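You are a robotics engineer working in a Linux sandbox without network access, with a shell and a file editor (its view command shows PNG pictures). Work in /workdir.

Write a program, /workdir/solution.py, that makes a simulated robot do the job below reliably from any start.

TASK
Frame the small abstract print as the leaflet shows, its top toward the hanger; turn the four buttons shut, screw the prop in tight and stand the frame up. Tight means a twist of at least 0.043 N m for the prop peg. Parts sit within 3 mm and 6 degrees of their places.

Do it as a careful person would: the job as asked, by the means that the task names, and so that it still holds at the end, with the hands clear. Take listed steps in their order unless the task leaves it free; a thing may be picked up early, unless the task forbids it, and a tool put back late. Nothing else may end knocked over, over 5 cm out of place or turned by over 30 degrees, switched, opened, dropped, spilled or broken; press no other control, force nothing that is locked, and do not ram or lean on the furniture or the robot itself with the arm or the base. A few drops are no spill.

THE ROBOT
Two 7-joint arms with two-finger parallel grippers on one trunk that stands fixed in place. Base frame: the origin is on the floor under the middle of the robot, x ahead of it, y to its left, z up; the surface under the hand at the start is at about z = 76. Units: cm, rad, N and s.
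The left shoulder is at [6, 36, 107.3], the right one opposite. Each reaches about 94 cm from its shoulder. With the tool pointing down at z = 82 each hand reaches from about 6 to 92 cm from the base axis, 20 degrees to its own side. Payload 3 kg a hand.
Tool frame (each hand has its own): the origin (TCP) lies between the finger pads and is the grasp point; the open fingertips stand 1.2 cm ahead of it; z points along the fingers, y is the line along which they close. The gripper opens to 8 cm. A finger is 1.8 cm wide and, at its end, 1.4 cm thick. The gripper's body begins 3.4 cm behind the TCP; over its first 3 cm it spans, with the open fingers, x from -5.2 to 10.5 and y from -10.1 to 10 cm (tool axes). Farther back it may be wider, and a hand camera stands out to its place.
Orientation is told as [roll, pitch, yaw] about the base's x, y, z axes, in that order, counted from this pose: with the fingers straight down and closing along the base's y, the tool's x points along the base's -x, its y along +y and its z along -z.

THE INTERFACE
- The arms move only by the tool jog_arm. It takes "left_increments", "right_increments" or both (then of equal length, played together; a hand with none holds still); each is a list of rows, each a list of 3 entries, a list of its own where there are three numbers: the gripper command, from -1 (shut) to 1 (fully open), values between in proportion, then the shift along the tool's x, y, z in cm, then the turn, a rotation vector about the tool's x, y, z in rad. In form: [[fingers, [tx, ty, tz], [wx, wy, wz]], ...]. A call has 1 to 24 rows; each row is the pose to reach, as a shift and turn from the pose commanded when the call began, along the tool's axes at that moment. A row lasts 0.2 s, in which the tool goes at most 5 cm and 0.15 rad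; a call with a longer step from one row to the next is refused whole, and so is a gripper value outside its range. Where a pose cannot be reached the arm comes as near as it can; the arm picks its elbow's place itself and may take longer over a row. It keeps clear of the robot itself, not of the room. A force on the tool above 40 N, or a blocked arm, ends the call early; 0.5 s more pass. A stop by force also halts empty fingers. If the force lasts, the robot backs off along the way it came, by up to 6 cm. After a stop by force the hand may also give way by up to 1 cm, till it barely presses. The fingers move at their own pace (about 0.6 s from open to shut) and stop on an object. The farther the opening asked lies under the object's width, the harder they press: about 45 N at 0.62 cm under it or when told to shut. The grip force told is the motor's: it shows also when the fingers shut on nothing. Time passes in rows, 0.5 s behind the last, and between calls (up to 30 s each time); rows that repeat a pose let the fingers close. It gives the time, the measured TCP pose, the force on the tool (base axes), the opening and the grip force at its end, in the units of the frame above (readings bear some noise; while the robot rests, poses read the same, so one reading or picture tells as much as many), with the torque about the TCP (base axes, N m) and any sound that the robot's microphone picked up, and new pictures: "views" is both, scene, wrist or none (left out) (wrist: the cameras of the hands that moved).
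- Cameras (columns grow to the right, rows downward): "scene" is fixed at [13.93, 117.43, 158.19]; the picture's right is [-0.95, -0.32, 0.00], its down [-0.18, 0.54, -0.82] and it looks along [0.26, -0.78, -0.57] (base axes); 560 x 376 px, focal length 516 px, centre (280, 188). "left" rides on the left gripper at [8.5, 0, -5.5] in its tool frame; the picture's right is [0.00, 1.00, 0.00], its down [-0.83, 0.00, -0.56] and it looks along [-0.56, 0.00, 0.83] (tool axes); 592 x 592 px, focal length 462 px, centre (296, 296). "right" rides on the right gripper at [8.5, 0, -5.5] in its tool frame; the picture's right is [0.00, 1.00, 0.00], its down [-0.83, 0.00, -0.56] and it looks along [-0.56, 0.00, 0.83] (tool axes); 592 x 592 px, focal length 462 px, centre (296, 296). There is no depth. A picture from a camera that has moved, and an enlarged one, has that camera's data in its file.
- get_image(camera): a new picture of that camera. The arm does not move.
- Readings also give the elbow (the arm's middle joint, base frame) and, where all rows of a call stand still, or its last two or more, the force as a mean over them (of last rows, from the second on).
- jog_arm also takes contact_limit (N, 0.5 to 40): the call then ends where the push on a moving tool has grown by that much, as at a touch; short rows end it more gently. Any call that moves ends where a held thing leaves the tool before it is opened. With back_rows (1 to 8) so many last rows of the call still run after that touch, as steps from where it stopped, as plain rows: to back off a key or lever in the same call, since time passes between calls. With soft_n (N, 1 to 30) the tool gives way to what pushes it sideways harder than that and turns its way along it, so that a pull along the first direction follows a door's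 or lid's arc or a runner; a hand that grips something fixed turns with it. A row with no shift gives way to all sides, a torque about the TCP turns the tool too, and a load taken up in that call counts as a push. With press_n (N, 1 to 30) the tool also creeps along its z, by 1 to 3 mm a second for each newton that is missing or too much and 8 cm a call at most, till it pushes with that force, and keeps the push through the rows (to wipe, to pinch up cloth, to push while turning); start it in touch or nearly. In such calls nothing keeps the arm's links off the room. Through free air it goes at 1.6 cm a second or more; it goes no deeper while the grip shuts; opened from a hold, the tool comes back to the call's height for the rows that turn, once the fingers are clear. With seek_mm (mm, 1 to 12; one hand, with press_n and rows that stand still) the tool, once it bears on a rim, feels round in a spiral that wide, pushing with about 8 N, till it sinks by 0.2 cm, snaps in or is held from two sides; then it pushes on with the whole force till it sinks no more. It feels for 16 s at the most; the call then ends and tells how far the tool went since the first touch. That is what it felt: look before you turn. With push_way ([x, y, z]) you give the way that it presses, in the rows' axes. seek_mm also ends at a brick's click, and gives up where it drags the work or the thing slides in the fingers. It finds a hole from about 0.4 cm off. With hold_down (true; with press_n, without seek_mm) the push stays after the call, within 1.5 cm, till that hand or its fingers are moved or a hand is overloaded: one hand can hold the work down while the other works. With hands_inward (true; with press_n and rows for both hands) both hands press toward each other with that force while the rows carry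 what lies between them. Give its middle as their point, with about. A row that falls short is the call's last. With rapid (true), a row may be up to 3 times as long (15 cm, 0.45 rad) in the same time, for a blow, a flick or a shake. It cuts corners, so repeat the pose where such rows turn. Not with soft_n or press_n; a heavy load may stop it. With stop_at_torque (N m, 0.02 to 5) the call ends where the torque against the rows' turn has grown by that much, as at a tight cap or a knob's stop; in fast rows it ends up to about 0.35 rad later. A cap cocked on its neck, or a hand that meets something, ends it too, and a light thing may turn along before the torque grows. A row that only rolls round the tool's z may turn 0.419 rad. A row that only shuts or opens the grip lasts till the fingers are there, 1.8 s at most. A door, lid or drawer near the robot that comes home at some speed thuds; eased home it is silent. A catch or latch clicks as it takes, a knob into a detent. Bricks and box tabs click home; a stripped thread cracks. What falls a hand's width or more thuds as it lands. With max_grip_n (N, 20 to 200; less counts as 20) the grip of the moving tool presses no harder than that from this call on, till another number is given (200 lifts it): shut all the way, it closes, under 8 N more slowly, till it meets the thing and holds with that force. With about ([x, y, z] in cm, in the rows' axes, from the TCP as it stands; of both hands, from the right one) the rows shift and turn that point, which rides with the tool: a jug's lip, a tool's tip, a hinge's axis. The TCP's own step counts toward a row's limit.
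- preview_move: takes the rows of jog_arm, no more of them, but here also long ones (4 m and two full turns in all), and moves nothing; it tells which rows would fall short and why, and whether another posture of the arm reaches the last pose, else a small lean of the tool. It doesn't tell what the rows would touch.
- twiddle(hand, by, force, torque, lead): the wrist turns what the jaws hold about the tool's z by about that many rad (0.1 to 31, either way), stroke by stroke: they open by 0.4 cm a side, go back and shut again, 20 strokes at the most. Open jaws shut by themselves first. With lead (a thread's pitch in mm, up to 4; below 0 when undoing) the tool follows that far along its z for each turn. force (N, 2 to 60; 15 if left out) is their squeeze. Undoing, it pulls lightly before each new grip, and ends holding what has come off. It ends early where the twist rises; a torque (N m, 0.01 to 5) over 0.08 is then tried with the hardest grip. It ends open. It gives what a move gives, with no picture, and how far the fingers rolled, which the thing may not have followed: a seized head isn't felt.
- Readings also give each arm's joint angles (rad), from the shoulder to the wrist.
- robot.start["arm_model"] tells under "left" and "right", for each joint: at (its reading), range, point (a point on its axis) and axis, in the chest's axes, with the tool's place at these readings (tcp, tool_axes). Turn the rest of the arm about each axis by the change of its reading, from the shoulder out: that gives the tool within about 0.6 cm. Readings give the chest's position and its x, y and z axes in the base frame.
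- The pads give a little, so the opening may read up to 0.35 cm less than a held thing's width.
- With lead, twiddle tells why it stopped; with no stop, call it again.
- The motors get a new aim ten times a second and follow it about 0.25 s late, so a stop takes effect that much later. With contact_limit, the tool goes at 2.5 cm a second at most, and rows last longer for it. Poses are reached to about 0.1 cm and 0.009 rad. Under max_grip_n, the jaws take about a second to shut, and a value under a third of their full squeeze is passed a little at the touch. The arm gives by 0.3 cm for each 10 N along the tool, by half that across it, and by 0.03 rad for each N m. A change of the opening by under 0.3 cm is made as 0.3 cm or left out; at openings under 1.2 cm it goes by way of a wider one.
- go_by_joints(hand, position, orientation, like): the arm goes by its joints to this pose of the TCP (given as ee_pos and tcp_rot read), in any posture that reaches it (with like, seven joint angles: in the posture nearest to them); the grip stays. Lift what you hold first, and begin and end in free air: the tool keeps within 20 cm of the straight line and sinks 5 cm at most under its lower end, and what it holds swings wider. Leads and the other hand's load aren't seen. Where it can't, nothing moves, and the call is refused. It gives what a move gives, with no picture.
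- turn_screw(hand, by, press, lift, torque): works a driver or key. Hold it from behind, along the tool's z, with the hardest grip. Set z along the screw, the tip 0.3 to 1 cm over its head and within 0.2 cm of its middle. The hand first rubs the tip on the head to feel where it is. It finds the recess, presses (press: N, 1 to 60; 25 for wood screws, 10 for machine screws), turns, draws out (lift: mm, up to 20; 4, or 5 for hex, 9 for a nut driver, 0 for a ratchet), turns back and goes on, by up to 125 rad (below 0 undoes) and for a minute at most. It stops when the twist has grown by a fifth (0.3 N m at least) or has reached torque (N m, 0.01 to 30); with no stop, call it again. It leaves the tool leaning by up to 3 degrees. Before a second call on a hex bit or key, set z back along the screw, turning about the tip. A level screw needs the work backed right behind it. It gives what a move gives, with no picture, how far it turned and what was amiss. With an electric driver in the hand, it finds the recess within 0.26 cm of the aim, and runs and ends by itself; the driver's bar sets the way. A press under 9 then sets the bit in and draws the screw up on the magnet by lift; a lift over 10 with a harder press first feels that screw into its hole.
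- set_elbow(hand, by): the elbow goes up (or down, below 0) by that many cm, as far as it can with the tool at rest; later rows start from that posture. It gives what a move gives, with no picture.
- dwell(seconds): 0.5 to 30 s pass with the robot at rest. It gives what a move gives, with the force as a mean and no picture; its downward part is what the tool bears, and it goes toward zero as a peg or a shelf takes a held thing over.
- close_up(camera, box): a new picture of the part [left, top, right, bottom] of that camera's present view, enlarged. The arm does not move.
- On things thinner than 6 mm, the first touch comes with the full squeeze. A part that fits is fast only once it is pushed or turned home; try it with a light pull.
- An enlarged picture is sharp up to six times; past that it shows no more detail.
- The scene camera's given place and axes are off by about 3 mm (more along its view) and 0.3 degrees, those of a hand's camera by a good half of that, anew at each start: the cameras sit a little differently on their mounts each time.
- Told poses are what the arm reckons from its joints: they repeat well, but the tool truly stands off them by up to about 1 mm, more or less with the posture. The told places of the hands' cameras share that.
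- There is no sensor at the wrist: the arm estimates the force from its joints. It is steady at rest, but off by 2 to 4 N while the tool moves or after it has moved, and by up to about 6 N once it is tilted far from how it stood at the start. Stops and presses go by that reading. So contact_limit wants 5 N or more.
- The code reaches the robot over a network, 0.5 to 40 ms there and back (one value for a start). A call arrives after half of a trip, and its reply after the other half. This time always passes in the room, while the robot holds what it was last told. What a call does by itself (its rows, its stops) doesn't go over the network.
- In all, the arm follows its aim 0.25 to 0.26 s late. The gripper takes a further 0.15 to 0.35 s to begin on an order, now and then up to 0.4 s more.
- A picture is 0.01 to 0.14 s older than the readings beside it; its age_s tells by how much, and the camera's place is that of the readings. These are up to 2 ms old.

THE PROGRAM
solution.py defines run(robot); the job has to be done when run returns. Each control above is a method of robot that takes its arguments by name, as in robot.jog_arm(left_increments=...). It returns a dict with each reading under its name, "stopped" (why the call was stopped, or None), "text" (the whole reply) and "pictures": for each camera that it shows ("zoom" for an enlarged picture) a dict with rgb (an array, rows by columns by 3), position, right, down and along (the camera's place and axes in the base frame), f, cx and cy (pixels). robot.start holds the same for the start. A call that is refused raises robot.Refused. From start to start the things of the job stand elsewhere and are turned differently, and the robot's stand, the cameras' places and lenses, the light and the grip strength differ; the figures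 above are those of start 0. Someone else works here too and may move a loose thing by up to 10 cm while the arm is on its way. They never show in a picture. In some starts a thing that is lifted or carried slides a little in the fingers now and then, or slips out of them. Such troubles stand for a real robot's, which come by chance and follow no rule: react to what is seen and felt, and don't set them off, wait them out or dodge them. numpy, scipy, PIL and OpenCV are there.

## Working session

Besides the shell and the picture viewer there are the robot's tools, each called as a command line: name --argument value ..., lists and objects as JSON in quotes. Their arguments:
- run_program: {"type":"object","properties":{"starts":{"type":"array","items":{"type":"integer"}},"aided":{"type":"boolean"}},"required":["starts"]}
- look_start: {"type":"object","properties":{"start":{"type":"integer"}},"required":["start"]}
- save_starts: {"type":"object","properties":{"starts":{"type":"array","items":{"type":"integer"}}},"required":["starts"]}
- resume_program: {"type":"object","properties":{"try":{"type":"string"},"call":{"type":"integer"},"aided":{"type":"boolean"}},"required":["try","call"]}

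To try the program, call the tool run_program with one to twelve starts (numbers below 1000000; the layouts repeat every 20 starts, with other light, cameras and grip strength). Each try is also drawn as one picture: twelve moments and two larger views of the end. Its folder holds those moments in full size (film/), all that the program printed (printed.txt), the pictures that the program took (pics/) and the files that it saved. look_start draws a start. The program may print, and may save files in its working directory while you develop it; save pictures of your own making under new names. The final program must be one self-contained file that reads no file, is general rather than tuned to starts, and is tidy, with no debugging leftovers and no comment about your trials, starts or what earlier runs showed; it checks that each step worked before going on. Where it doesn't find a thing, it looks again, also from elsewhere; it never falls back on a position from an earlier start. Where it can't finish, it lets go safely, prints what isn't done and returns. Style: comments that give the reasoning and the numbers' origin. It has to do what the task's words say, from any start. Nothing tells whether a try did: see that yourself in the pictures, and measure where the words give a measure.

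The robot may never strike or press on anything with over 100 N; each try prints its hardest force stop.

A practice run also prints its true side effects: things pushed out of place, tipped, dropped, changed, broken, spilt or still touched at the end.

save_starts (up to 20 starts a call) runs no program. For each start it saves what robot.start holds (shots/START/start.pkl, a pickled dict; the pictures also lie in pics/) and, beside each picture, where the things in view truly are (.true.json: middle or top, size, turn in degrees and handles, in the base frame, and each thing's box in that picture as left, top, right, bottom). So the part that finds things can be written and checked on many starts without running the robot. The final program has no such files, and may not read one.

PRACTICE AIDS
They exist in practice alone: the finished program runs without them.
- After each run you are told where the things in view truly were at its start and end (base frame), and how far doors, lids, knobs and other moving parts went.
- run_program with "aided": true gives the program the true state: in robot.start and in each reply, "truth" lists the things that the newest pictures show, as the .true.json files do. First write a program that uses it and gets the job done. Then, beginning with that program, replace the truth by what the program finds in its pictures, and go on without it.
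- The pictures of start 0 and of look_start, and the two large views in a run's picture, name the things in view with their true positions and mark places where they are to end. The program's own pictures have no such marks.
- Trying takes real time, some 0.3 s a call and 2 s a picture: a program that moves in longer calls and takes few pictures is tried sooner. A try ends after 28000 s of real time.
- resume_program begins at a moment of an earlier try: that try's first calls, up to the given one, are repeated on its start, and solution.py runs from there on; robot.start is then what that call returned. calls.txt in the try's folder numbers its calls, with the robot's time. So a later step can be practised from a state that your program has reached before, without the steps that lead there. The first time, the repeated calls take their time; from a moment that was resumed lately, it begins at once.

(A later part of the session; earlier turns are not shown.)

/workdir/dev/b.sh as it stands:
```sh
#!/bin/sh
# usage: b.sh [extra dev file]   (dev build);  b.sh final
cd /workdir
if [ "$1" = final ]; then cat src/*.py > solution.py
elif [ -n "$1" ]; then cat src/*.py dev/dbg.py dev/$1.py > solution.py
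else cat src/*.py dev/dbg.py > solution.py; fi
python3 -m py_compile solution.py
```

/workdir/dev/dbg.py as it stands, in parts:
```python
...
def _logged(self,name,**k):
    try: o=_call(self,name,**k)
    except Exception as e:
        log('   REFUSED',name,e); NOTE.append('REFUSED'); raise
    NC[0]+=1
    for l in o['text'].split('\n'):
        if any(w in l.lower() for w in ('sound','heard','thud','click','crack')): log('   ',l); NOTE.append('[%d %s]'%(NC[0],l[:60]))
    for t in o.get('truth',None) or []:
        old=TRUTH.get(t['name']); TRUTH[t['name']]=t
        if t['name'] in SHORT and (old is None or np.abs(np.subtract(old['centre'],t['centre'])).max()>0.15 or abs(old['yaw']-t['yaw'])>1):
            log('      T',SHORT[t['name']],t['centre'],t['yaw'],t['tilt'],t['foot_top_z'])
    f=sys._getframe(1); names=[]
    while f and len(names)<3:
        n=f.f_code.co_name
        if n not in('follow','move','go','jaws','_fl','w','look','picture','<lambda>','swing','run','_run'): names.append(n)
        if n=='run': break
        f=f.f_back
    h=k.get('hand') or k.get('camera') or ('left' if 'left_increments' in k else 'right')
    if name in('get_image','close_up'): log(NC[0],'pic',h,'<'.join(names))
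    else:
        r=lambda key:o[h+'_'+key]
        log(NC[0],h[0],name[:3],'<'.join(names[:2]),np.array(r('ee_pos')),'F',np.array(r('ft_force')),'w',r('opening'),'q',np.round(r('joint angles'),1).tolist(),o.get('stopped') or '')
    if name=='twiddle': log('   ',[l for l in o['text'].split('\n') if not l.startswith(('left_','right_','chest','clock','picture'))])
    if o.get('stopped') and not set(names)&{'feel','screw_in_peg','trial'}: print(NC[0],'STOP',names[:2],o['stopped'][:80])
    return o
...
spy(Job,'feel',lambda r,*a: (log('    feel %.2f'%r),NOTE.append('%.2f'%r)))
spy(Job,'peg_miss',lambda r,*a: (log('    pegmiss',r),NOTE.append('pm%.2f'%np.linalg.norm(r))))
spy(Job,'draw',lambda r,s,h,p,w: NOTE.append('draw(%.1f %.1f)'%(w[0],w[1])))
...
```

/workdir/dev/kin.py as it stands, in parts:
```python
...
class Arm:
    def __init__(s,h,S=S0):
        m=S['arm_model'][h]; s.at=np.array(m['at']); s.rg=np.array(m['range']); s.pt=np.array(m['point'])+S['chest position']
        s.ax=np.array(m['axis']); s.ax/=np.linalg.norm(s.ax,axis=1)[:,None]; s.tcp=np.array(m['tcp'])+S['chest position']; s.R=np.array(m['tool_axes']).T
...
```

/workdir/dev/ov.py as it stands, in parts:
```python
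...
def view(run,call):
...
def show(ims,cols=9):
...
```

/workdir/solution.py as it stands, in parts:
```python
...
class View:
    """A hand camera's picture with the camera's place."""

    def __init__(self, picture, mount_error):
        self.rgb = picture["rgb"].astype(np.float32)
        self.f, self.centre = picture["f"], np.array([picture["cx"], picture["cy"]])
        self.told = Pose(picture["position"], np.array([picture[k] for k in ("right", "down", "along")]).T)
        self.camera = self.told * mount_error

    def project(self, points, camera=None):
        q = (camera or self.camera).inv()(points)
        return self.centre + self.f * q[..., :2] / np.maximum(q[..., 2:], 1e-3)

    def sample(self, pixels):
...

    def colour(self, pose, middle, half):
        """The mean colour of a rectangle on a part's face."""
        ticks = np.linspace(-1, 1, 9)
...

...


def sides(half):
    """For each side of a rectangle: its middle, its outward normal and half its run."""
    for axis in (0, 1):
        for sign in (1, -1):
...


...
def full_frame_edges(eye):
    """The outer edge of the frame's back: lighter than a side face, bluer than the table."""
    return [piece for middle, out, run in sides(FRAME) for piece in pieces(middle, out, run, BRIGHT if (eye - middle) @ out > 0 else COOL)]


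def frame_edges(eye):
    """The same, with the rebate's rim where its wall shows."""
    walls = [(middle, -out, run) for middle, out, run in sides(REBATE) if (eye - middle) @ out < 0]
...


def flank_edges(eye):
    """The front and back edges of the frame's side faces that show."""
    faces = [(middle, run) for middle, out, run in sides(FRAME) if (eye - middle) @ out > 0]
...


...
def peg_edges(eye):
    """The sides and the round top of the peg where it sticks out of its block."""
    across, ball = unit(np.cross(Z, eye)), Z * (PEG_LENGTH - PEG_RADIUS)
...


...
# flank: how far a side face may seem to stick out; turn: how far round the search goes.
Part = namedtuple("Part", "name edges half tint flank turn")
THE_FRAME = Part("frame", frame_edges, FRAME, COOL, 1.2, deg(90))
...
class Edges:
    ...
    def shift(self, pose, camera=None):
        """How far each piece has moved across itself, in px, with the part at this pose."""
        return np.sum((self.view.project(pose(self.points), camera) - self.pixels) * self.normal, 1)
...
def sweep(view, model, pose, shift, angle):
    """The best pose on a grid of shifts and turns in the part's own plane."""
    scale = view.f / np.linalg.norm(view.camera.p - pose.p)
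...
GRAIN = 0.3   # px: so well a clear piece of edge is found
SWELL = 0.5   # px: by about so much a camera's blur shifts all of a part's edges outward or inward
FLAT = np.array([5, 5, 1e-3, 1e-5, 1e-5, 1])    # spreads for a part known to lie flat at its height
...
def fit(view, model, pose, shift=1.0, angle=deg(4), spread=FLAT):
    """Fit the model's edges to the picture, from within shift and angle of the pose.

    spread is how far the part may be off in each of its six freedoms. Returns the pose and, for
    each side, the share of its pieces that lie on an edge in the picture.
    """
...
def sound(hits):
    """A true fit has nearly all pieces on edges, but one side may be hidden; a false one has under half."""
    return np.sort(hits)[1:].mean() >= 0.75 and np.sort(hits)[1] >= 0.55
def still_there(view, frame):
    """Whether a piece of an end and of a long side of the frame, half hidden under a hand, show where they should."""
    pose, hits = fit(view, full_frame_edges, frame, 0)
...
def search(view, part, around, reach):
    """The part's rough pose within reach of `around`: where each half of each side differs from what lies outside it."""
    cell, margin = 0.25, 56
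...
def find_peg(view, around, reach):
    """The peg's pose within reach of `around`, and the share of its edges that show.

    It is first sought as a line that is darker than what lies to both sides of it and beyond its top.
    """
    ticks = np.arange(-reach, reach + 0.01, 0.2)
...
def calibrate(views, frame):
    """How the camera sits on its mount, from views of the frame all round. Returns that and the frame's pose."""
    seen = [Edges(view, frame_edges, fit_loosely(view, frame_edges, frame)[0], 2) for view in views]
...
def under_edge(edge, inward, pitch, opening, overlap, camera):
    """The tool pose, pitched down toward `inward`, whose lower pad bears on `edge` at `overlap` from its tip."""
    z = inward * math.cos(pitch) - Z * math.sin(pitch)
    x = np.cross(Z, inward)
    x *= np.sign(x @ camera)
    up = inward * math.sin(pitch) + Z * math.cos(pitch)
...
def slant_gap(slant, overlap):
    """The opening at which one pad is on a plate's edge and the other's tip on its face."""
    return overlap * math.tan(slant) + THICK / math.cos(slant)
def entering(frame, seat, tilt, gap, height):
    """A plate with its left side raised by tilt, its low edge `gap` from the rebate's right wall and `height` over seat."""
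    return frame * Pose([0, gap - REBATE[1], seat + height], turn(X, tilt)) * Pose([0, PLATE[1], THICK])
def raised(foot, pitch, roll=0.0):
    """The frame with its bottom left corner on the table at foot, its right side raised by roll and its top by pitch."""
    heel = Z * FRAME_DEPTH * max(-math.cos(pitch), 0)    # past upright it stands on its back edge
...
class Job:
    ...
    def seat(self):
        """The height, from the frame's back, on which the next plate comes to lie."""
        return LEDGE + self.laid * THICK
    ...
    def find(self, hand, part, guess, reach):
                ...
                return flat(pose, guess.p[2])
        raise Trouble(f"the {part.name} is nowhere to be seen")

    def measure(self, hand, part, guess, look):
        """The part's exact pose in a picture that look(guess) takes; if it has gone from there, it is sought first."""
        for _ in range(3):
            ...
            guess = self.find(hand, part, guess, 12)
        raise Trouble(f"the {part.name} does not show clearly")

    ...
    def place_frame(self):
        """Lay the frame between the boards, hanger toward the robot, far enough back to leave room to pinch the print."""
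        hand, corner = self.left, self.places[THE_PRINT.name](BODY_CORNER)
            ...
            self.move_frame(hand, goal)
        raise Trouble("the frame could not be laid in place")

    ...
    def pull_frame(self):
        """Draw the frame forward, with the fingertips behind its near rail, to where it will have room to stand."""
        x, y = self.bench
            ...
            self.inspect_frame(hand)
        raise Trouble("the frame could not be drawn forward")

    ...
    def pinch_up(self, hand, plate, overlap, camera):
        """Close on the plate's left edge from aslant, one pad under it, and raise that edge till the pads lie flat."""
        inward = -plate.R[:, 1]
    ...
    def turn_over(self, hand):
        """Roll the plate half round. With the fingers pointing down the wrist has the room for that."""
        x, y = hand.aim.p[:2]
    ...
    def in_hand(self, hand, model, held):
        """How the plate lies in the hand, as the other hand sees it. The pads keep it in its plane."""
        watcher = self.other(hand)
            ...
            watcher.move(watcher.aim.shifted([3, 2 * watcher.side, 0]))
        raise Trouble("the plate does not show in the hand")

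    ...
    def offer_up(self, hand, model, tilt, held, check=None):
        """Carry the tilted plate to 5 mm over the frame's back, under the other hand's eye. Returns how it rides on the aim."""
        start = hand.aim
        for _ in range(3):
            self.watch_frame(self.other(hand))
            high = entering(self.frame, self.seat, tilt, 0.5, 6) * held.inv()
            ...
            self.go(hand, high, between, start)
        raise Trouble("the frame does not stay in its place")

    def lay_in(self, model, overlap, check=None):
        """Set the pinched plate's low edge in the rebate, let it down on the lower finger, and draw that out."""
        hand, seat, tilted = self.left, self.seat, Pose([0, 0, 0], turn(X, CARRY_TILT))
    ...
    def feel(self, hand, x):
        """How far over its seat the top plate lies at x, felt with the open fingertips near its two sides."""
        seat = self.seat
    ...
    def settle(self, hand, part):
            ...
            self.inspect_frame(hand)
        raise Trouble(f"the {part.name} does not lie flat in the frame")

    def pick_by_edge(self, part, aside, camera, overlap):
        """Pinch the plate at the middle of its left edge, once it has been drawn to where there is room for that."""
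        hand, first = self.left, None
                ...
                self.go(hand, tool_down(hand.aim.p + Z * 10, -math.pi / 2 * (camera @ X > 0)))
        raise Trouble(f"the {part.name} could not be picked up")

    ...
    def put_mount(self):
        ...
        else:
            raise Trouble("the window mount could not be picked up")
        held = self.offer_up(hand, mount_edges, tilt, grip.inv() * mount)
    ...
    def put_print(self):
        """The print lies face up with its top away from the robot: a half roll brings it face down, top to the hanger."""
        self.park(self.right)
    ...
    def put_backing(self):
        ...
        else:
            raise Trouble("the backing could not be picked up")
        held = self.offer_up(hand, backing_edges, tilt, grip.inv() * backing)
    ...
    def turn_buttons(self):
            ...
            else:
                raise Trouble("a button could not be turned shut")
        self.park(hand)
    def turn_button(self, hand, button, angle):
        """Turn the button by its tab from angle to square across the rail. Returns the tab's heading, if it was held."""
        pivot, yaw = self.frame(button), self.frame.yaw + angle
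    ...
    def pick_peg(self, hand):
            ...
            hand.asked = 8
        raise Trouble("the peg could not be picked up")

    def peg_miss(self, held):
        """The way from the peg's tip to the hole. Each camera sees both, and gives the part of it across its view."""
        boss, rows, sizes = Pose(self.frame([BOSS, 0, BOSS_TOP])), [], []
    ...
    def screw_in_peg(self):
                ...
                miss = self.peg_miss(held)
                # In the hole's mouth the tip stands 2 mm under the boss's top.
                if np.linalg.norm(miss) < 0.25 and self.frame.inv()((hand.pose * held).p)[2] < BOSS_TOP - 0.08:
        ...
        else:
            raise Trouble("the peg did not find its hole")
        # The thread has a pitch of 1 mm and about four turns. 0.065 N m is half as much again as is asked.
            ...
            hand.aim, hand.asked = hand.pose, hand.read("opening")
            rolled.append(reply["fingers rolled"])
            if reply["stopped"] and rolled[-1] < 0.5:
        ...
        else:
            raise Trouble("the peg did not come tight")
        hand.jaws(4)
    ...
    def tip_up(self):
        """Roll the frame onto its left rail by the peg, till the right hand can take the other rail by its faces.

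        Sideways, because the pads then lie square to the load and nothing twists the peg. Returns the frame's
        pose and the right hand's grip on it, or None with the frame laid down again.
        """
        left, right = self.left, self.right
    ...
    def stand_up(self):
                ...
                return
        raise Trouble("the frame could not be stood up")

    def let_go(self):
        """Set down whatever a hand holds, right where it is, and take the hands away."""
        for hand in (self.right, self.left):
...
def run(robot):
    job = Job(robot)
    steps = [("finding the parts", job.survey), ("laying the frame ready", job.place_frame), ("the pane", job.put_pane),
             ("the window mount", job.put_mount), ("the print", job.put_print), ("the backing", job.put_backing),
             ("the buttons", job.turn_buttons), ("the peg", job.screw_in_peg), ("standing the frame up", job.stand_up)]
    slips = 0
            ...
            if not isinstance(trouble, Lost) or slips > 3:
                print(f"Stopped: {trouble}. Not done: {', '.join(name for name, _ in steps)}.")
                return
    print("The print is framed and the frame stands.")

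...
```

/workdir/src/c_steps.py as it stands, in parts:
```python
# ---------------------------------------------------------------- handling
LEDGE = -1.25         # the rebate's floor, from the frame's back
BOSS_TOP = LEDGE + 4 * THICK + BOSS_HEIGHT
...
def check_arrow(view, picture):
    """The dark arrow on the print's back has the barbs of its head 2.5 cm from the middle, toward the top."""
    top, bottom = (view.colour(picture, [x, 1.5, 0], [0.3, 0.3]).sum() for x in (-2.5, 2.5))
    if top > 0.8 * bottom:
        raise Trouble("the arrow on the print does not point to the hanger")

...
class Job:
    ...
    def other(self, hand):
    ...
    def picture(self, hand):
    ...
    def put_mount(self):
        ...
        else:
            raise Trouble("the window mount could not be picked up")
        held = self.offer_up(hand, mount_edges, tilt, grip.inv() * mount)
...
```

```bash
cd /workdir; cat > src/a_core.py <<'E'
"""Frame the small abstract print, shut the four buttons, screw in the prop and stand the frame up.

The order is the leaflet's: into the frame, which lies face down, go the pane, the window mount, the print
(face down, its arrow toward the hanger) and the backing; then come the buttons and the prop peg.

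The plates have 1 mm of play a side, which is less than the cameras' told places are good for. So each hand
camera is first calibrated on the frame. Each part is measured, by fitting its edges to a picture, just before
it is taken, and the free hand watches a carried part and the frame together while the two are lined up.
Each step is checked by the opening, by touch or in a picture, and is done again if it has not worked.

Lengths are in cm and angles in rad, in the base frame unless said otherwise.
"""
import math
from collections import namedtuple

import cv2
import numpy as np
from scipy.optimize import least_squares
from scipy.spatial.transform import Rotation

# ---------------------------------------------------------------- the robot
# These figures are from the robot's description.
X, Y, Z = np.eye(3)
DOWN = np.diag([-1.0, 1.0, -1.0])            # tool axes at roll = pitch = yaw = 0
CAMERA_AT = np.array([8.5, 0.0, -5.5])       # hand camera in the tool frame; below, its right, down and along
CAMERA_AXES = np.array([[0, 1, 0], [-0.8274, 0, -0.5616], [-0.5616, 0, 0.8274]]).T
SHOULDER_X, SHOULDER_Y = 6, 36
TIP = 1.2                                    # the fingertips stand this far ahead of the TCP
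HARD, LIGHT = 200, 20                        # N: the two ends of max_grip_n
MOST_ROWS = 24

deg = math.radians


class Trouble(Exception):
    """A step did not work; the message says which."""


class Lost(Trouble):
    """The thing in the hand has slipped out of it."""


def unit(v):
    return np.asarray(v, float) / np.linalg.norm(v)


def turn(axis, angle):
    return Rotation.from_rotvec(unit(axis) * angle).as_matrix()


def rotvec(R):
    return Rotation.from_matrix(R).as_rotvec()


def wrap(angle, period=2 * math.pi):
    return (angle + period / 2) % period - period / 2


class Pose:
    """A rigid placement: origin p, axes in the columns of R. Called with points, it places them."""

    def __init__(self, p, R=np.eye(3)):
        self.p, self.R = np.array(p, float), np.array(R, float)

    def __call__(self, points):
        return np.asarray(points, float) @ self.R.T + self.p

    def __mul__(self, other):
        return Pose(self(other.p), self.R @ other.R)

    def inv(self):
        return Pose(-self.R.T @ self.p, self.R.T)

    def shifted(self, d):
        return Pose(self.p + d, self.R)

    def turned(self, axis, angle, about):
        Q = turn(axis, angle)
        return Pose(about + Q @ (self.p - about), Q @ self.R)

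    @property
    def yaw(self):
        return math.atan2(self.R[1, 0], self.R[0, 0])


def nudge(v):
    """The pose of a shift v[:3] and a rotation vector v[3:]."""
    return Pose(v[:3], Rotation.from_rotvec(v[3:]).as_matrix())


def level(x, y, z, yaw):
    return Pose([x, y, z], turn(Z, yaw))


def in_plane(x, y, yaw):
    return level(x, y, 0, yaw)


def flat(pose, z):
    return level(*pose.p[:2], z, pose.yaw)


def close(a, b, shift, angle):
    return np.linalg.norm(a.p - b.p) < shift and np.linalg.norm(rotvec(a.R.T @ b.R)) < angle


def line(a, b, step):
    """Poses from a (left out) to b, in steps within what a row allows (5 cm, 0.15 rad)."""
    w = rotvec(b.R @ a.R.T)
    n = max(1, math.ceil(np.linalg.norm(b.p - a.p) / step), math.ceil(np.linalg.norm(w) / 0.13))
    return [Pose(a.p + (b.p - a.p) * s, Rotation.from_rotvec(w * s).as_matrix() @ a.R) for s in np.arange(1, n + 1) / n]


def tool_down(point, yaw):
    return Pose(point, turn(Z, yaw) @ DOWN)


def camera_pose(eye, target, down=X):
    """The tool pose that puts its camera at eye, looking at target, with the picture's down toward `down`."""
    along = unit(np.subtract(target, eye))
    down = unit(down - along * (down @ along))
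    R = np.array([np.cross(down, along), down, along]).T @ CAMERA_AXES.T
    return Pose(np.asarray(eye) - R @ CAMERA_AT, R)


class Hand:
    """One arm with its gripper and camera."""

    def __init__(self, cell, name):
        self.cell, self.name = cell, name
        self.side = 1 if name == "left" else -1
        # Rows count from the commanded pose, so that is kept. `asked` is the opening that the next rows will ask for.
        self.aim, self.asked = self.pose, self.read("opening")
        self.mount_error = Pose([0, 0, 0])    # the true camera in the told camera's axes

    def read(self, key):
        return self.cell.last[f"{self.name}_{key}"]

    @property
    def pose(self):
        return Pose(self.read("ee_pos"), Rotation.from_euler("xyz", self.read("tcp_rot")).as_matrix() @ DOWN)

    @property
    def loaded(self):
        """Told to shut, the fingers are still apart. The thinnest part reads 0.2 between the pads."""
        return self.asked == 0 and self.read("opening") > 0.1

    def holds(self, width):
        """The opening fits a part of that width. The pads give, so it may read a good deal less."""
        return width * 0.5 < self.read("opening") < width + 0.25

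    def farthest(self, y, radius):
        """The x at which a point at y lies that far from the shoulder."""
        return SHOULDER_X + math.sqrt(radius ** 2 - (y - SHOULDER_Y * self.side) ** 2)

    def follow(self, poses, openings=None, **options):
        """Go through the poses, one row each. Returns why the arm stopped early, or None."""
        openings = [self.asked] * len(poses) if openings is None else openings
        for i in range(0, len(poses), MOST_ROWS):
            batch = list(zip(poses, openings))[i:i + MOST_ROWS]
            steps = [(self.aim.inv() * pose, opening) for pose, opening in batch]
            rows = [[float(np.clip(opening / 4 - 1, -1, 1)), step.p.tolist(), rotvec(step.R).tolist()] for step, opening in steps]
            reply = self.cell.call("jog_arm", **{f"{self.name}_increments": rows}, **options)
            self.aim, self.asked = batch[-1]
            if reply["stopped"] or "out of reach" in reply["text"]:
                self.aim = self.pose
                return reply["stopped"] or "out of reach"
        return None

    def move(self, *goals, step=4.0, **options):
        """Go to the goals in turn, in straight lines and by at most `step` a row."""
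        return self.follow([q for a, b in zip((self.aim,) + goals, goals) for q in line(a, b, step)], **options)

    def go(self, *goals, step=4.0):
        """Move through free air, where a stop or a pose out of reach is trouble."""
        loaded = self.loaded
        stopped = self.move(*goals, step=step)
        if loaded and not self.loaded:
            raise Lost(f"a part slipped out of the {self.name} hand")
        if stopped:
            raise Trouble(f"the {self.name} arm did not get to {goals[-1].p.round(1)}: {stopped}")
        # A free arm comes within 1 mm and 0.009 rad of its aim. If it is farther off, a stop or a press has moved the aim.
        if not close(self.aim, self.pose, 0.15, 0.012):
            self.aim = self.pose

    def swing(self, goal, like):
        """Go to the goal by the joints, in the posture nearest to `like`."""
        try:
            reply = self.cell.call("go_by_joints", hand=self.name, position=goal.p.tolist(), like=like,
                                   orientation=Rotation.from_matrix(goal.R @ DOWN).as_euler("xyz").tolist())
            self.aim = self.pose if reply["stopped"] else goal
        except self.cell.robot.Refused:
            pass    # nothing has moved, and the next rows go on from the posture that it has

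    def jaws(self, opening, **options):
        return self.follow([self.aim], [opening], **options)

    def take(self, grip, width, limit, force=HARD):
        """Go the last bit to the grip slowly and shut, unless the fingers land on something with `limit` newtons."""
        if not self.move(grip, step=0.4, contact_limit=limit):
            self.jaws(0, max_grip_n=force)
        return self.holds(width)


class Cell:
    """The robot and its newest readings."""

    def __init__(self, robot):
        self.robot, self.last = robot, robot.start
        self.left, self.right = Hand(self, "left"), Hand(self, "right")

    def call(self, name, **arguments):
        reply = getattr(self.robot, name)(**arguments)
        if "left_ee_pos" in reply:
            self.last = reply
        return reply
E
cat > src/b_vision.py <<'E'


# ---------------------------------------------------------------- the parts
# Their sizes were measured in close pictures and by touch. A part's x runs along its length toward the
# picture's bottom (away from the hanger), and its origin is the middle of its upper face as it lies.
TABLE = 76.0
FRAME = np.array([10.55, 8.0])       # half sizes, as are the next three
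REBATE = np.array([9.0, 6.45])
PLATE = np.array([8.9, 6.35])        # pane, mount, print and backing alike
WINDOW = np.array([6.95, 4.62])
THICK = 0.3
FRAME_DEPTH = 2.2
LEDGE = -1.25                        # the rebate's floor, from the frame's back
CORNER = np.array([*FRAME, -FRAME_DEPTH])   # the front corner at the bottom left, as the frame lies
BUTTON = np.array([5.25, 7.2])       # the four pivots, from the frame's middle
TAB = 1.3                            # from a button's pivot to the middle of its tab
BOSS = 7.25                          # the peg's hole, from the backing's middle
BOSS_RADIUS, BOSS_HEIGHT = 1.1, 1.0
BOSS_TOP = LEDGE + 4 * THICK + BOSS_HEIGHT
PEG_RADIUS, PEG_LENGTH = 0.6, 8.3
PEG_TOP = 8.6                        # of the peg screwed home, over the frame's back

# The plates wait in pairs on two boards, each plate across two rails.
ON_RAILS = TABLE + 2.6 + THICK       # a plate's upper face
RAIL_END = 5.0                       # the rails end this far to both sides of a plate's middle
PAIR = 16.0                          # between the two plates of a board
PEG_PLACE = np.array([12.8, 8, 0])   # the block with the peg, from the backing
PEG_FOOT = TABLE + 0.6

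# ---------------------------------------------------------------- finding them in pictures
# An edge is sought as a step of one tint from outside to inside. Most parts are bluer than the wood
# around them, and the backing is yellower; shadows hardly change either.
COOL = np.array([-1.0, 0.0, 1.0])
YELLOW = np.array([0.0, 1.5, -1.5])
BRIGHT = np.ones(3) / 3 ** 0.5
ANY = np.zeros(3)

GRAIN = 0.3   # px: so well a clear piece of edge is found
SWELL = 0.5   # px: by about so much a camera's blur shifts all of a part's edges outward or inward

# Spreads: how far a part may be off in its three shifts and three turns. A tiny one holds that freedom fast.
FLAT = np.array([5, 5, 1e-3, 1e-5, 1e-5, 1])            # it lies flat at a known height
LOOSE = np.array([5, 5, 0.3, 0.005, 0.005, 1])          # the same, seen by a camera that is not calibrated
ROUND = np.array([5, 5, 1e-3, 1e-5, 1e-5, 1e-5])        # flat, and its turn does not show
PINCHED = np.array([5, 5, 0.1, 0.01, 0.01, 1])          # the pads keep a plate in its plane
LEANING = np.array([5, 5, 1e-3, 0.03, 0.05, 1e-5])      # the peg stands loosely in its block
GRIPPED = np.array([0.2, 0.2, 1e-3, 0.03, 0.03, 1e-5])  # the peg between the pads


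class View:
    """A hand camera's picture with the camera's place."""

    def __init__(self, picture, mount_error):
        self.rgb = picture["rgb"].astype(np.float32)
        self.f, self.centre = picture["f"], np.array([picture["cx"], picture["cy"]])
        self.told = Pose(picture["position"], np.array([picture[k] for k in ("right", "down", "along")]).T)
        self.camera = self.told * mount_error

    def project(self, points, camera=None):
        q = (camera or self.camera).inv()(points)
        return self.centre + self.f * q[..., :2] / np.maximum(q[..., 2:], 1e-3)

    def sample(self, pixels):
        """Colours at the pixels; NaN outside the picture. OpenCV counts from the first pixel's middle."""
        grid = (pixels - 0.5).astype(np.float32).reshape(-1, pixels.shape[-2], 2)
        colours = cv2.remap(self.rgb, grid, None, cv2.INTER_LINEAR, borderValue=[np.nan] * 3)
        return colours.reshape(pixels.shape[:-1] + (3,))

    def colour(self, pose, middle, half):
        """The mean colour of a rectangle on a part's face."""
        ticks = np.linspace(-1, 1, 9)
        spots = np.stack(np.meshgrid(ticks * half[0], ticks * half[1], [0]), -1)[:, :, 0] + middle
        return self.sample(self.project(pose(spots))).mean((0, 1))

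    def coolness(self, pose, middle, half):
        colour = self.colour(pose, middle, half)
        return colour @ COOL / colour.sum()


# A model tells, for an eye in the part's own axes, the pieces of edge that show: (middle, half run, normal, tint).
def sides(half):
    """For each side of a rectangle: its middle, its outward normal and half its run."""
    for axis in (0, 1):
        for sign in (1, -1):
            out = np.eye(3)[axis] * sign
            yield out * half[axis], out, np.eye(3)[1 - axis] * half[1 - axis]


def pieces(middle, out, run, tint):
    """An edge cut into pieces of about 2 cm, less 0.5 cm at each corner, so that a hidden stretch spoils only its own."""
    length = np.linalg.norm(run) - 0.5
    n = max(2, round(length))
    return [(middle + unit(run) * length * (2 * i + 1 - n) / n, unit(run) * length / n, out, tint) for i in range(n)]


def outline(half, eye, tint, hole=False):
    """The edges of a plate that show against the background: where a side face shows, its far edge."""
    edges = []
    for middle, out, run in sides(half):
        out = -out if hole else out
        face_shows = (eye - middle) @ out > 0
        lower = face_shows == (eye[2] > 0)
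        edges += pieces(middle - Z * THICK * lower, out, run, tint)
    return edges


def cool_edges(eye):
    return outline(PLATE, eye, COOL)


def plain_edges(eye):
    return outline(PLATE, eye, ANY)


def mount_edges(eye):
    return outline(PLATE, eye, BRIGHT) + outline(WINDOW, eye, COOL, hole=True)


def backing_edges(eye):
    return [piece for side in sides(PLATE) for piece in pieces(*side, YELLOW)]


def full_frame_edges(eye):
    """The outer edge of the frame's back: lighter than a side face, bluer than the table."""
    return [piece for middle, out, run in sides(FRAME)
            for piece in pieces(middle, out, run, BRIGHT if (eye - middle) @ out > 0 else COOL)]


def frame_edges(eye):
    """The same, with the rebate's rim where its wall shows."""
    walls = [(middle, -out, run) for middle, out, run in sides(REBATE) if (eye - middle) @ out < 0]
    return full_frame_edges(eye) + [piece for wall in walls for piece in pieces(*wall, BRIGHT)]


def flank_edges(eye):
    """The front and back edges of the frame's side faces that show."""
    faces = [(middle, run) for middle, out, run in sides(FRAME) if (eye - middle) @ out > 0]
    return [piece for middle, run in faces for z, out in ((0, Z), (-FRAME_DEPTH, -Z))
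            for piece in pieces(middle + Z * z, out, run, COOL)]


def shank_edges(eye):
    """The two sides of the dark peg's lower half, which the fingers leave free. Its origin is the tip of its thread."""
    across = unit(np.cross(Z, eye))
    return [piece for out in (across, -across) for piece in pieces(out * PEG_RADIUS + Z * 2.8, out, Z * 2.3, -BRIGHT)]


def peg_edges(eye):
    """The sides and the round top of the peg where it sticks out of its block."""
    across, ball = unit(np.cross(Z, eye)), Z * (PEG_LENGTH - PEG_RADIUS)
    up = unit(np.cross(eye - ball, across))
    edges = [piece for out in (across, -across) for piece in pieces(out * PEG_RADIUS + Z * 5.3, out, Z * 2.8, -BRIGHT)]
    for a in np.linspace(-1, 1, 5):
        out, run = up * math.cos(a) + across * math.sin(a), across * math.cos(a) - up * math.sin(a)
        edges.append((ball + out * PEG_RADIUS, run * 0.08, out, -BRIGHT))
    return edges


def boss_edges(eye):
    """The dark boss's outline: its top's rim on the far side, its foot on the near one."""
    outs = [turn(Z, a) @ X for a in np.arange(16) * math.pi / 8]
    return [(out * BOSS_RADIUS - Z * BOSS_HEIGHT * (out @ eye > 0), np.cross(Z, out) * 0.12, out, -BRIGHT) for out in outs]


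# flank: how far a side face may seem to stick out; turn: how far round the search goes.
Part = namedtuple("Part", "name edges half tint flank turn")
THE_FRAME = Part("frame", frame_edges, FRAME, COOL, 1.2, deg(90))
THE_FULL_FRAME = THE_FRAME._replace(edges=full_frame_edges)
THE_PANE = Part("pane", cool_edges, PLATE, COOL, 0, deg(30))
THE_MOUNT = Part("window mount", mount_edges, PLATE, COOL, 0, deg(30))
THE_PRINT = Part("print", cool_edges, PLATE, COOL, 0, deg(30))
THE_BACKING = Part("backing", plain_edges, PLATE, YELLOW, 0, deg(30))


class Edges:
    """A part's edges as one view should show them, and the picture's answer up to `reach` px across each piece."""

    STEP = 0.5   # px between samples across an edge

    def __init__(self, view, model, pose, reach):
        self.view = view
        middle, run, out, tint = map(np.array, zip(*model(pose.inv()(view.camera.p))))
        self.points, self.out = middle, out
        self.pixels = view.project(pose(middle))
        spots = view.project(pose(middle[:, None] + run[:, None] * np.linspace(-0.9, 0.9, 14)[:, None]))
        way = spots[:, -1] - spots[:, 0]
        normal = way[:, ::-1] * [1, -1] / np.linalg.norm(way, axis=1, keepdims=True)
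        self.normal = normal * np.sign(np.sum(normal * (view.project(pose(middle + out * 0.1)) - self.pixels), 1))[:, None]
        self.offsets = np.arange(-reach, reach + 0.01, self.STEP)
        # The step is taken over 2 px, the width of a blurred edge, and as a share of the brightness there.
        across = np.arange(-reach - 1, reach + 1.01, self.STEP)
        profile = view.sample(spots[:, :, None] + self.normal[:, None, None] * across[:, None]).mean(1)
        step = (profile[:, :-4] - profile[:, 4:]) / (np.nan_to_num(profile).mean((1, 2))[:, None, None] + 20)
        tinted = np.maximum(np.sum(step * tint[:, None], 2), 0)
        self.answer = np.nan_to_num(np.where(tint.any(1)[:, None], tinted, np.linalg.norm(step, axis=2)))

    def shift(self, pose, camera=None):
        """How far each piece has moved across itself, in px, with the part at this pose."""
        return np.sum((self.view.project(pose(self.points), camera) - self.pixels) * self.normal, 1)

    def peaks(self):
        """Where each piece's strongest answer lies (the top of a parabola), and a weight that is 0 without a clear edge."""
        rows, k = np.arange(len(self.answer)), np.argmax(self.answer[:, 1:-1], 1) + 1
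        a, b, c = (self.answer[rows, k + i] for i in (-1, 0, 1))
        clear = (b >= a) & (b >= c) & (b > 0.025)    # grain gives about 0.01, a good edge 0.08 and more
        where = self.offsets[k] + self.STEP * (a - c) / np.minimum(2 * (a - 2 * b + c), -1e-9)
        return np.where(clear, where, 0), clear * np.minimum(b / 0.08, 1)


def sweep(view, model, pose, shift, angle):
    """The best pose on a grid of shifts and turns in the part's own plane."""
    scale = view.f / np.linalg.norm(view.camera.p - pose.p)
    edges = Edges(view, model, pose, math.ceil(scale * (shift + 10 * angle)) + 2)    # a corner is about 10 cm out
    slope = np.array([edges.shift(pose * in_plane(*d)) for d in np.eye(3) * 0.01]) / 0.01
    s, a = np.linspace(-shift, shift, 31), np.linspace(-angle, angle, 25)
    grid = np.stack(np.meshgrid(s, s, a), -1).reshape(-1, 3)
    index = np.clip(np.rint((grid @ slope - edges.offsets[0]) / edges.STEP).astype(int), 0, len(edges.offsets) - 1)
    # The root keeps one strong edge from outvoting several faint ones.
    score = np.sqrt(edges.answer)[np.arange(len(edges.answer)), index].sum(1)
    return pose * in_plane(*grid[np.argmax(score)])


def fit(view, model, pose, shift=1.0, angle=deg(4), spread=FLAT):
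    """Fit the model's edges to the picture, from within shift and angle of the pose.

    Returns the pose and, for each side (the ends first), the share of its pieces that lie within 1 px of an edge.
    """
    while shift > 0.25:    # about 3 px, from where least squares can take over
        pose = sweep(view, model, pose, shift, angle)
        shift, angle = shift / 3, angle / 3
    v = np.zeros(7)        # the six freedoms and the swell, each in units of its spread
    for reach in (3, 2.5, 2.5):
        edges = Edges(view, model, pose * nudge(v[:6] * spread), reach)
        where, weight = edges.peaks()

        def misfit(v):
            return edges.shift(pose * nudge(v[:6] * spread)) + v[6] * SWELL - where
        v = least_squares(lambda v: np.r_[misfit(v) * weight / GRAIN, v], v, loss="soft_l1").x
    hit = (weight > 0) & (np.abs(misfit(v)) < 1)
    side = np.argmax(edges.out @ np.array([X, -X, Y, -Y]).T, 1)
    return pose * nudge(v[:6] * spread), np.array([hit[side == k].mean() for k in np.unique(side)])


def fit_loosely(view, model, pose):
    """A fit for a camera that is not yet calibrated: things may seem up to 1 cm nearer or farther than they are."""
    fits = [fit(view, model, pose.shifted(Z * dz), spread=LOOSE) for dz in (0, 0.6, -0.6)]
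    return max(fits, key=lambda found: found[1].sum())


def sound(hits):
    """A true fit has nearly all pieces on edges, but one side may be hidden; a false one has under half."""
    return np.sort(hits)[1:].mean() >= 0.75 and np.sort(hits)[1] >= 0.55


def still_there(view, frame):
    """Whether a piece of an end and of a long side of the frame, half hidden under a hand, show where they should."""
    pose, hits = fit(view, full_frame_edges, frame, 0)
    return hits.reshape(2, 2).max(1).min() > 0.2 and close(pose, frame, 0.2, deg(1.5))


def search(view, part, around, reach):
    """The part's rough pose within reach of `around`: where each half of each side differs from what lies outside it."""
    cell, margin = 0.25, 56    # the margin, 14 cm, holds the largest part and the strips outside it
    n = round(reach / cell)
    ticks = np.arange(-n - margin, n + margin + 1) * cell
    grid = np.stack(np.meshgrid(ticks, ticks, [0], indexing="ij"), -1)[:, :, 0]
    best = (-np.inf, around)
    for yaw in np.arange(-part.turn, part.turn + 0.01, deg(3)):
        pose = around * in_plane(0, 0, yaw)
        colours = view.sample(view.project(pose(grid)))
        shade = np.nan_to_num(colours @ part.tint / (colours.sum(2) + 30)).astype(np.float32)
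        steps = []
        for middle, out, run in sides(part.half):
            # Strips 0.75 cm wide and 0.6 cm from the edge fit on the frame's 1.55 cm rails and the mount's border.
            mean = cv2.blur(shade, np.rint(np.abs(out * 0.75 + run * 0.8) / cell).astype(int)[1::-1].tolist())
            for at in (middle - run / 2, middle + run / 2):
                (a, b, _), (c, d, _) = (np.rint((at + out * w) / cell).astype(int) + margin for w in (-0.6, part.flank + 0.6))
                steps.append(mean[a:a + 2 * n + 1, b:b + 2 * n + 1] - mean[c:c + 2 * n + 1, d:d + 2 * n + 1])
        # The weakest of the eight steps counts extra, so that a corner of some larger sheet does not win.
        score = np.sqrt(np.maximum(steps, 0)).mean(0) + np.sqrt(np.maximum(np.min(steps, 0), 0))
        i, j = np.unravel_index(np.argmax(score), score.shape)
        if score[i, j] > best[0]:
            best = score[i, j], pose * in_plane((i - n) * cell, (j - n) * cell, 0)
    return best[1]


def find_peg(view, around, reach):
    """The peg's pose within reach of `around`, and the share of its edges that show.

    It is first sought as a line that is darker than what lies to both sides of it and beyond its top.
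    """
    ticks = np.arange(-reach, reach + 0.01, 0.2)
    axes = around + np.stack(np.meshgrid(ticks, ticks, np.linspace(2.8, 8, 9)), -1).reshape(-1, 9, 3)
    across = unit(np.cross(Z, view.camera.p - around))
    onward = unit(np.cross(view.camera.p - around, across))
    left, middle, right, beyond = (view.sample(view.project(axes + d)).sum(2) + 30 for d in (-across, 0, across, onward * 0.8))
    darker = np.nan_to_num(1 - np.c_[middle / np.minimum(left, right), np.repeat(middle[:, -1:] / beyond[:, -1:], 3, 1)])
    waist = axes[np.argmax(np.sqrt(np.maximum(darker, 0)).mean(1)), 4]
    # Its hole lets it lean by some 5 degrees.
    guesses = [Pose(waist, turn(Y, deg(lean))) * Pose(Z * (around[2] - waist[2])) for lean in (0, -4, 4)]
    fits = [fit(view, peg_edges, guess, 0.5, 0, LEANING) for guess in guesses]
    return max(((pose, hits.mean()) for pose, hits in fits), key=lambda found: found[1])


def best_supported(view, model, poses):
    """Of the poses, the one whose edges show best within 4 px, and the share of its pieces that do."""
    peaks = [Edges(view, model, pose, 4).peaks() for pose in poses]
    shares = [np.mean(weight * (1 - np.abs(where) / 12)) for where, weight in peaks]
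    return poses[np.argmax(shares)], max(shares)


def check_arrow(view, picture):
    """The dark arrow on the print's back has the barbs of its head 2.5 cm from the middle, toward the top."""
    top, bottom = (view.colour(picture, [x, 1.5, 0], [0.3, 0.3]).sum() for x in (-2.5, 2.5))
    if top > 0.8 * bottom:
        raise Trouble("the arrow on the print does not point to the hanger")


def fit_mount(views, frame):
    """How the camera sits on its mount, from views of the frame all round. Returns that and the frame's pose."""
    seen = [Edges(view, frame_edges, fit_loosely(view, frame_edges, frame)[0], 2) for view in views]
    peaks = [edges.peaks() for edges in seen]
    # The mount is told to about 1.5 mm (more along the view) and 0.2 degrees, each pose of the arm to about 0.3 mm.
    spread = np.r_[0.15, 0.15, 0.35, [deg(0.2)] * 3]
    arm_spread = np.repeat([0.03, deg(0.03)], 3)

    def misfit(v):
        """v holds the mount's error (6), the frame's place (3), the swell (1) and the arm's error at each view (6)."""
        mount, pose = nudge(v[:6] * spread), frame * in_plane(*v[6:9])
        parts = [v[:6], v[9:]]
        for edges, (where, weight), arm in zip(seen, peaks, v[10:].reshape(-1, 6) * arm_spread):
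            parts.append((edges.shift(pose, edges.view.told * mount * nudge(arm)) + v[9] * SWELL - where) * weight / GRAIN)
        return np.concatenate(parts)

    v = least_squares(misfit, np.zeros(10 + 6 * len(views)), loss="soft_l1").x
    return nudge(v[:6] * spread), frame * in_plane(*v[6:9])
E
```

```text
(no output)
```

```bash
cd /workdir; cat > src/c_steps.py <<'E'


# ---------------------------------------------------------------- handling
# Pane and print are wider than the jaws open, so they are pinched by their faces at the edge that overhangs the
# rails. The gripper's body reaches 10 cm to the side, 3.4 cm behind the TCP. With the TCP 3.2 cm over the table,
# the fingers have to point down by 54 degrees for the body to clear it; any steeper, the pinch slips more easily.
PINCH_PITCH = deg(56)
BITE = 1.15           # so much of the 1.75 cm pad gets under a plate before the finger meets the board
DEEP_BITE = 1.5       # a safer hold, for which the plate is first drawn out over the board's end
BODY_CORNER = np.array([0, PLATE[1] + 9.5, 0])   # where the body then comes lowest, from the plate's middle
BODY_ROOM = 3.2       # it is 2 cm to either side there, and the rest is margin
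CARRY_TILT = deg(42)  # the flattest tilt at which the body clears the table while a plate's low edge is in the frame
HANDOVER = deg(40)    # the frame's roll at which the body of a hand on its raised rail is well clear of the table
STANDING = deg(108)   # the frame's pitch 1 degree before the peg, 3.3 cm from its bottom edge, meets the table
NEAREST = 37          # x at which a hand with a plate still passes in front of its own shoulder
REACH = 78            # from the shoulder, with the fingers pointing down at the table and the arm not yet stretched
SEARCH = 12           # somebody may have moved a thing by up to 10 cm


def under_edge(edge, inward, pitch, opening, overlap, camera):
    """The tool pose, pitched down toward `inward`, whose lower pad bears on `edge` at `overlap` from its tip.

    Of the two such poses, it is the one with the hand's camera toward `camera`.
    """
    z = inward * math.cos(pitch) - Z * math.sin(pitch)
    x = np.cross(Z, inward)
    x *= np.sign(x @ camera)
    up = inward * math.sin(pitch) + Z * math.cos(pitch)
    return Pose(edge + up * opening / 2 + z * (overlap - TIP), np.array([x, np.cross(z, x), z]).T)


def slant_gap(slant, overlap):
    """The opening at which one pad is on a plate's edge and the other's tip on its face."""
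    return overlap * math.tan(slant) + THICK / math.cos(slant)


def entering(frame, seat, tilt, gap, height):
    """A plate with its left side raised by tilt, its low edge `gap` from the rebate's right wall and `height` over seat."""
    return frame * Pose([0, gap - REBATE[1], seat + height], turn(X, tilt)) * Pose([0, PLATE[1], THICK])


def raised(foot, pitch, roll):
    """The frame with its bottom left corner on the table at foot, its right side raised by roll and its top by pitch."""
    heel = Z * FRAME_DEPTH * max(-math.cos(pitch), 0)    # past upright it stands on its back edge
    return foot * Pose(heel, turn(Y, pitch) @ turn(X, -roll)) * Pose(-CORNER)


class Job:
    """The steps of the job. `held` is always a part's pose in the axes of the tool that holds it."""

    def __init__(self, robot):
        self.cell = Cell(robot)
        self.left, self.right = self.cell.left, self.cell.right
        self.frame = None      # as last seen
        self.places = {}       # the plates on their rails, as last seen
        self.bench = None      # x and y of the free place between the two boards
        self.laid = 0          # plates in the frame

    @property
    def seat(self):
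        """The height, from the frame's back, on which the next plate comes to lie."""
        return LEDGE + self.laid * THICK

    # ------------------------------------------------------------ the two hands
    def other(self, hand):
        return self.right if hand is self.left else self.left

    def hand_for(self, *points):
        """The hand that has all the points nearest to the middle of its reach, which runs from 26 cm to REACH."""
        def strain(hand):
            return max(abs(math.dist(p[:2], (SHOULDER_X, SHOULDER_Y * hand.side)) - (26 + REACH) / 2) for p in points)
        return min((self.left, self.right), key=strain)

    def home(self, hand):
        """High and out to the side, where the other hand does not meet it, and short of the tall things at the back."""
        return camera_pose([28, 50 * hand.side, TABLE + 48], [46, 50 * hand.side, TABLE])

    def unwind(self, hand):
        """Go back to the plain posture, elbow up and joints 3, 5 and 7 at zero, from which each joint has room to turn.

        The hand may swing 20 cm wide on the way, so the left one first leaves the side where the lamp hangs.
        """
        free = self.home(hand).shifted(Y * (-38 if hand is self.left else 14))
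        hand.move(free)
        hand.swing(free, [-0.5 * (hand is self.left), -0.6, 0, 2.3, 0, 1.6, 0])

    def park(self, hand):
        if not close(hand.aim, self.home(hand), 0.01, 0.01):
            self.unwind(hand)
            hand.move(self.home(hand))

    # ------------------------------------------------------------ looking
    def picture(self, hand):
        return View(self.cell.call("get_image", camera=hand.name)["pictures"][hand.name], hand.mount_error)

    def look(self, hand, eye, target, down=X):
        """A picture from eye. If the arm falls short of it, the picture from where it got to will serve."""
        hand.move(camera_pose(eye, target, down))
        return self.picture(hand)

    def look_down(self, hand, part, aside=(0, 0)):
        """A picture from 34 cm over the part, where a pixel is 0.7 mm, or from as near to there as the arm reaches well."""
        return self.look(hand, [np.clip(part.p[0] - 2 + aside[0], 28, 52), part.p[1] + aside[1], TABLE + 37], part.p)

    def find(self, hand, part, guess, reach=SEARCH):
        """Search for the part from 52 cm up, where the picture spans 70 cm, from one viewpoint after another."""
        hand.asked = 8
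        for dx, dy in ((0, 0), (-SEARCH, 0), (SEARCH, 0), (0, -SEARCH), (0, SEARCH)):
            target = guess.p + [dx, dy, 0]
            view = self.look(hand, [np.clip(target[0] - 20, 26, 45), target[1], TABLE + 52], target)
            pose, hits = fit_loosely(view, part.edges, search(view, part, guess, reach))
            if sound(hits) and hits.min() > 0.5:
                return flat(pose, guess.p[2])
        raise Trouble(f"the {part.name} is nowhere to be seen")

    def measure(self, hand, part, guess, look):
        """The part's exact pose in a picture that look(guess) takes; if it has gone from there, it is sought first."""
        for _ in range(3):
            view = look(guess)
            pose, hits = fit(view, part.edges, guess)
            if sound(hits):
                return pose, view
            if self.other(hand).asked > 0:    # an empty hand gets out of the picture
                self.park(self.other(hand))
            guess = self.find(hand, part, guess)
        raise Trouble(f"the {part.name} does not show clearly")

    def measure_plate(self, hand, part, aside=(0, 0)):
        self.places[part.name], _ = self.measure(hand, part, self.places[part.name], lambda at: self.look_down(hand, at, aside))
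        return self.places[part.name]

    def measure_frame(self, hand, look):
        frame, view = self.measure(hand, THE_FRAME if self.laid < 4 else THE_FULL_FRAME, self.frame, look)
        # The outline is the same from both ends, so the end with the hanger is carried over.
        self.frame = frame if abs(wrap(frame.yaw - self.frame.yaw)) < math.pi / 2 else frame * in_plane(0, 0, math.pi)
        return view

    def inspect_frame(self, hand):
        return self.measure_frame(hand, lambda frame: self.look_down(hand, frame))

    def watch_frame(self, hand):
        """Measure the frame from 18 cm to the hand's own side, where it can stay while the other hand works."""
        def look(frame):
            aside = frame.R[:, 1] * hand.side
            eye = frame.p + aside * 18 + Z * 33
            return self.look(hand, [min(eye[0], 62), *eye[1:]], frame.p + Z * 4, aside)
        return self.measure_frame(hand, look)

    def calibrate(self, hand):
        """Look at the frame from above and from three sides. The camera's error turns with the hand; the frame does not."""
        self.frame = self.find(hand, THE_FRAME, self.frame)
        views = [self.look_down(hand, self.frame)]
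        for yaw in (80, 0, -80)[::hand.side]:
            way = turn(Z, deg(yaw)) @ X
            views.append(self.look(hand, self.frame.p - way * 17 + Z * 31, self.frame.p, way))
        hand.mount_error, self.frame = fit_mount(views, self.frame)
        self.park(hand)

    def survey(self):
        """The frame lies between two boards: pane and mount on its left; print, backing and peg on its right."""
        self.park(self.right)
        self.park(self.left)
        # The first search covers all that both hands reach: 28 cm each way from the middle of it.
        self.frame = self.find(self.left, THE_FRAME, level(52, 10, TABLE + FRAME_DEPTH, 0), 28)
        self.park(self.left)
        # The nearer plate of each board is some 20 cm to the side of the frame, and the two boards are abreast.
        x, y = self.frame.p[:2]
        picture = self.find(self.right, THE_PRINT, level(x - 7, y - 21, ON_RAILS, 0), SEARCH + 2)
        self.park(self.right)
        mount = self.find(self.left, THE_MOUNT, level(picture.p[0], y + 19, ON_RAILS, 0))
        self.park(self.left)
        self.places = {THE_PANE.name: mount * in_plane(0, PAIR, 0), THE_MOUNT.name: mount,
                       THE_PRINT.name: picture, THE_BACKING.name: picture * in_plane(0, -PAIR, 0)}
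        self.bench = np.array([picture.p[0], (picture.p[1] + mount.p[1]) / 2])
        self.calibrate(self.right)
        self.calibrate(self.left)

    # ------------------------------------------------------------ the frame
    def place_frame(self):
        """Lay the frame between the boards, hanger toward the robot, far enough back to leave room to pinch the print."""
        hand, corner = self.left, self.places[THE_PRINT.name](BODY_CORNER)
        # Reach is short back there, so the last 1.2 cm of that room are made by drawing the print forward.
        goal = level(corner[0] + FRAME[0] + BODY_ROOM - 1.2, self.bench[1], TABLE + FRAME_DEPTH, 0)
        for _ in range(4):
            view = self.inspect_frame(hand)
            top, bottom = (view.coolness(self.frame, [end * (FRAME[0] + REBATE[0]) / 2, 0, 0], [0.25, 1.5]) for end in (-1, 1))
            if bottom < top:    # the hanger is brass
                self.frame = self.frame * in_plane(0, 0, math.pi)
            if close(self.frame, goal, 1.0, deg(4)):
                return
            self.move_frame(hand, goal)
        raise Trouble("the frame could not be laid in place")

    def move_frame(self, hand, goal):
        """Carry the frame by its near rail, 3 mm over the table. To turn round it has to rise over the boards' rails."""
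        end = min((-1, 1), key=lambda s: self.frame([s, 0, 0])[0])
        half_turn = end == 1
        rail = self.frame([end * (FRAME[0] + REBATE[0]) / 2, 0, self.seat + 0.2 + TIP])
        grip = tool_down(rail, wrap(self.frame.yaw, math.pi) + hand.side * math.pi / 2 * (1 if half_turn else -1))
        hand.asked = 3.0
        hand.go(grip.shifted(Z * 8), grip.shifted(Z * 2))
        if hand.take(grip, FRAME[0] - REBATE[0], 12):
            held, start = grip.inv() * self.frame, self.frame.shifted(Z * (4.5 if half_turn else 0.3))
            # A half turn goes clockwise, the way in which the wrist has room.
            angle = wrap(goal.yaw - self.frame.yaw + math.pi / 2 * half_turn) - math.pi / 2 * half_turn
            path = [start.turned(Z, angle * s, start.p).shifted((goal.p - self.frame.p) * s) * held.inv()
                    for s in np.linspace(0, 1, 31 if half_turn else 11)]
            if not (hand.move(path[0], step=1.5) or hand.follow(path)):
                hand.move(goal * held.inv(), step=0.6)
            self.frame = flat(hand.pose * held, goal.p[2])
        hand.jaws(3)
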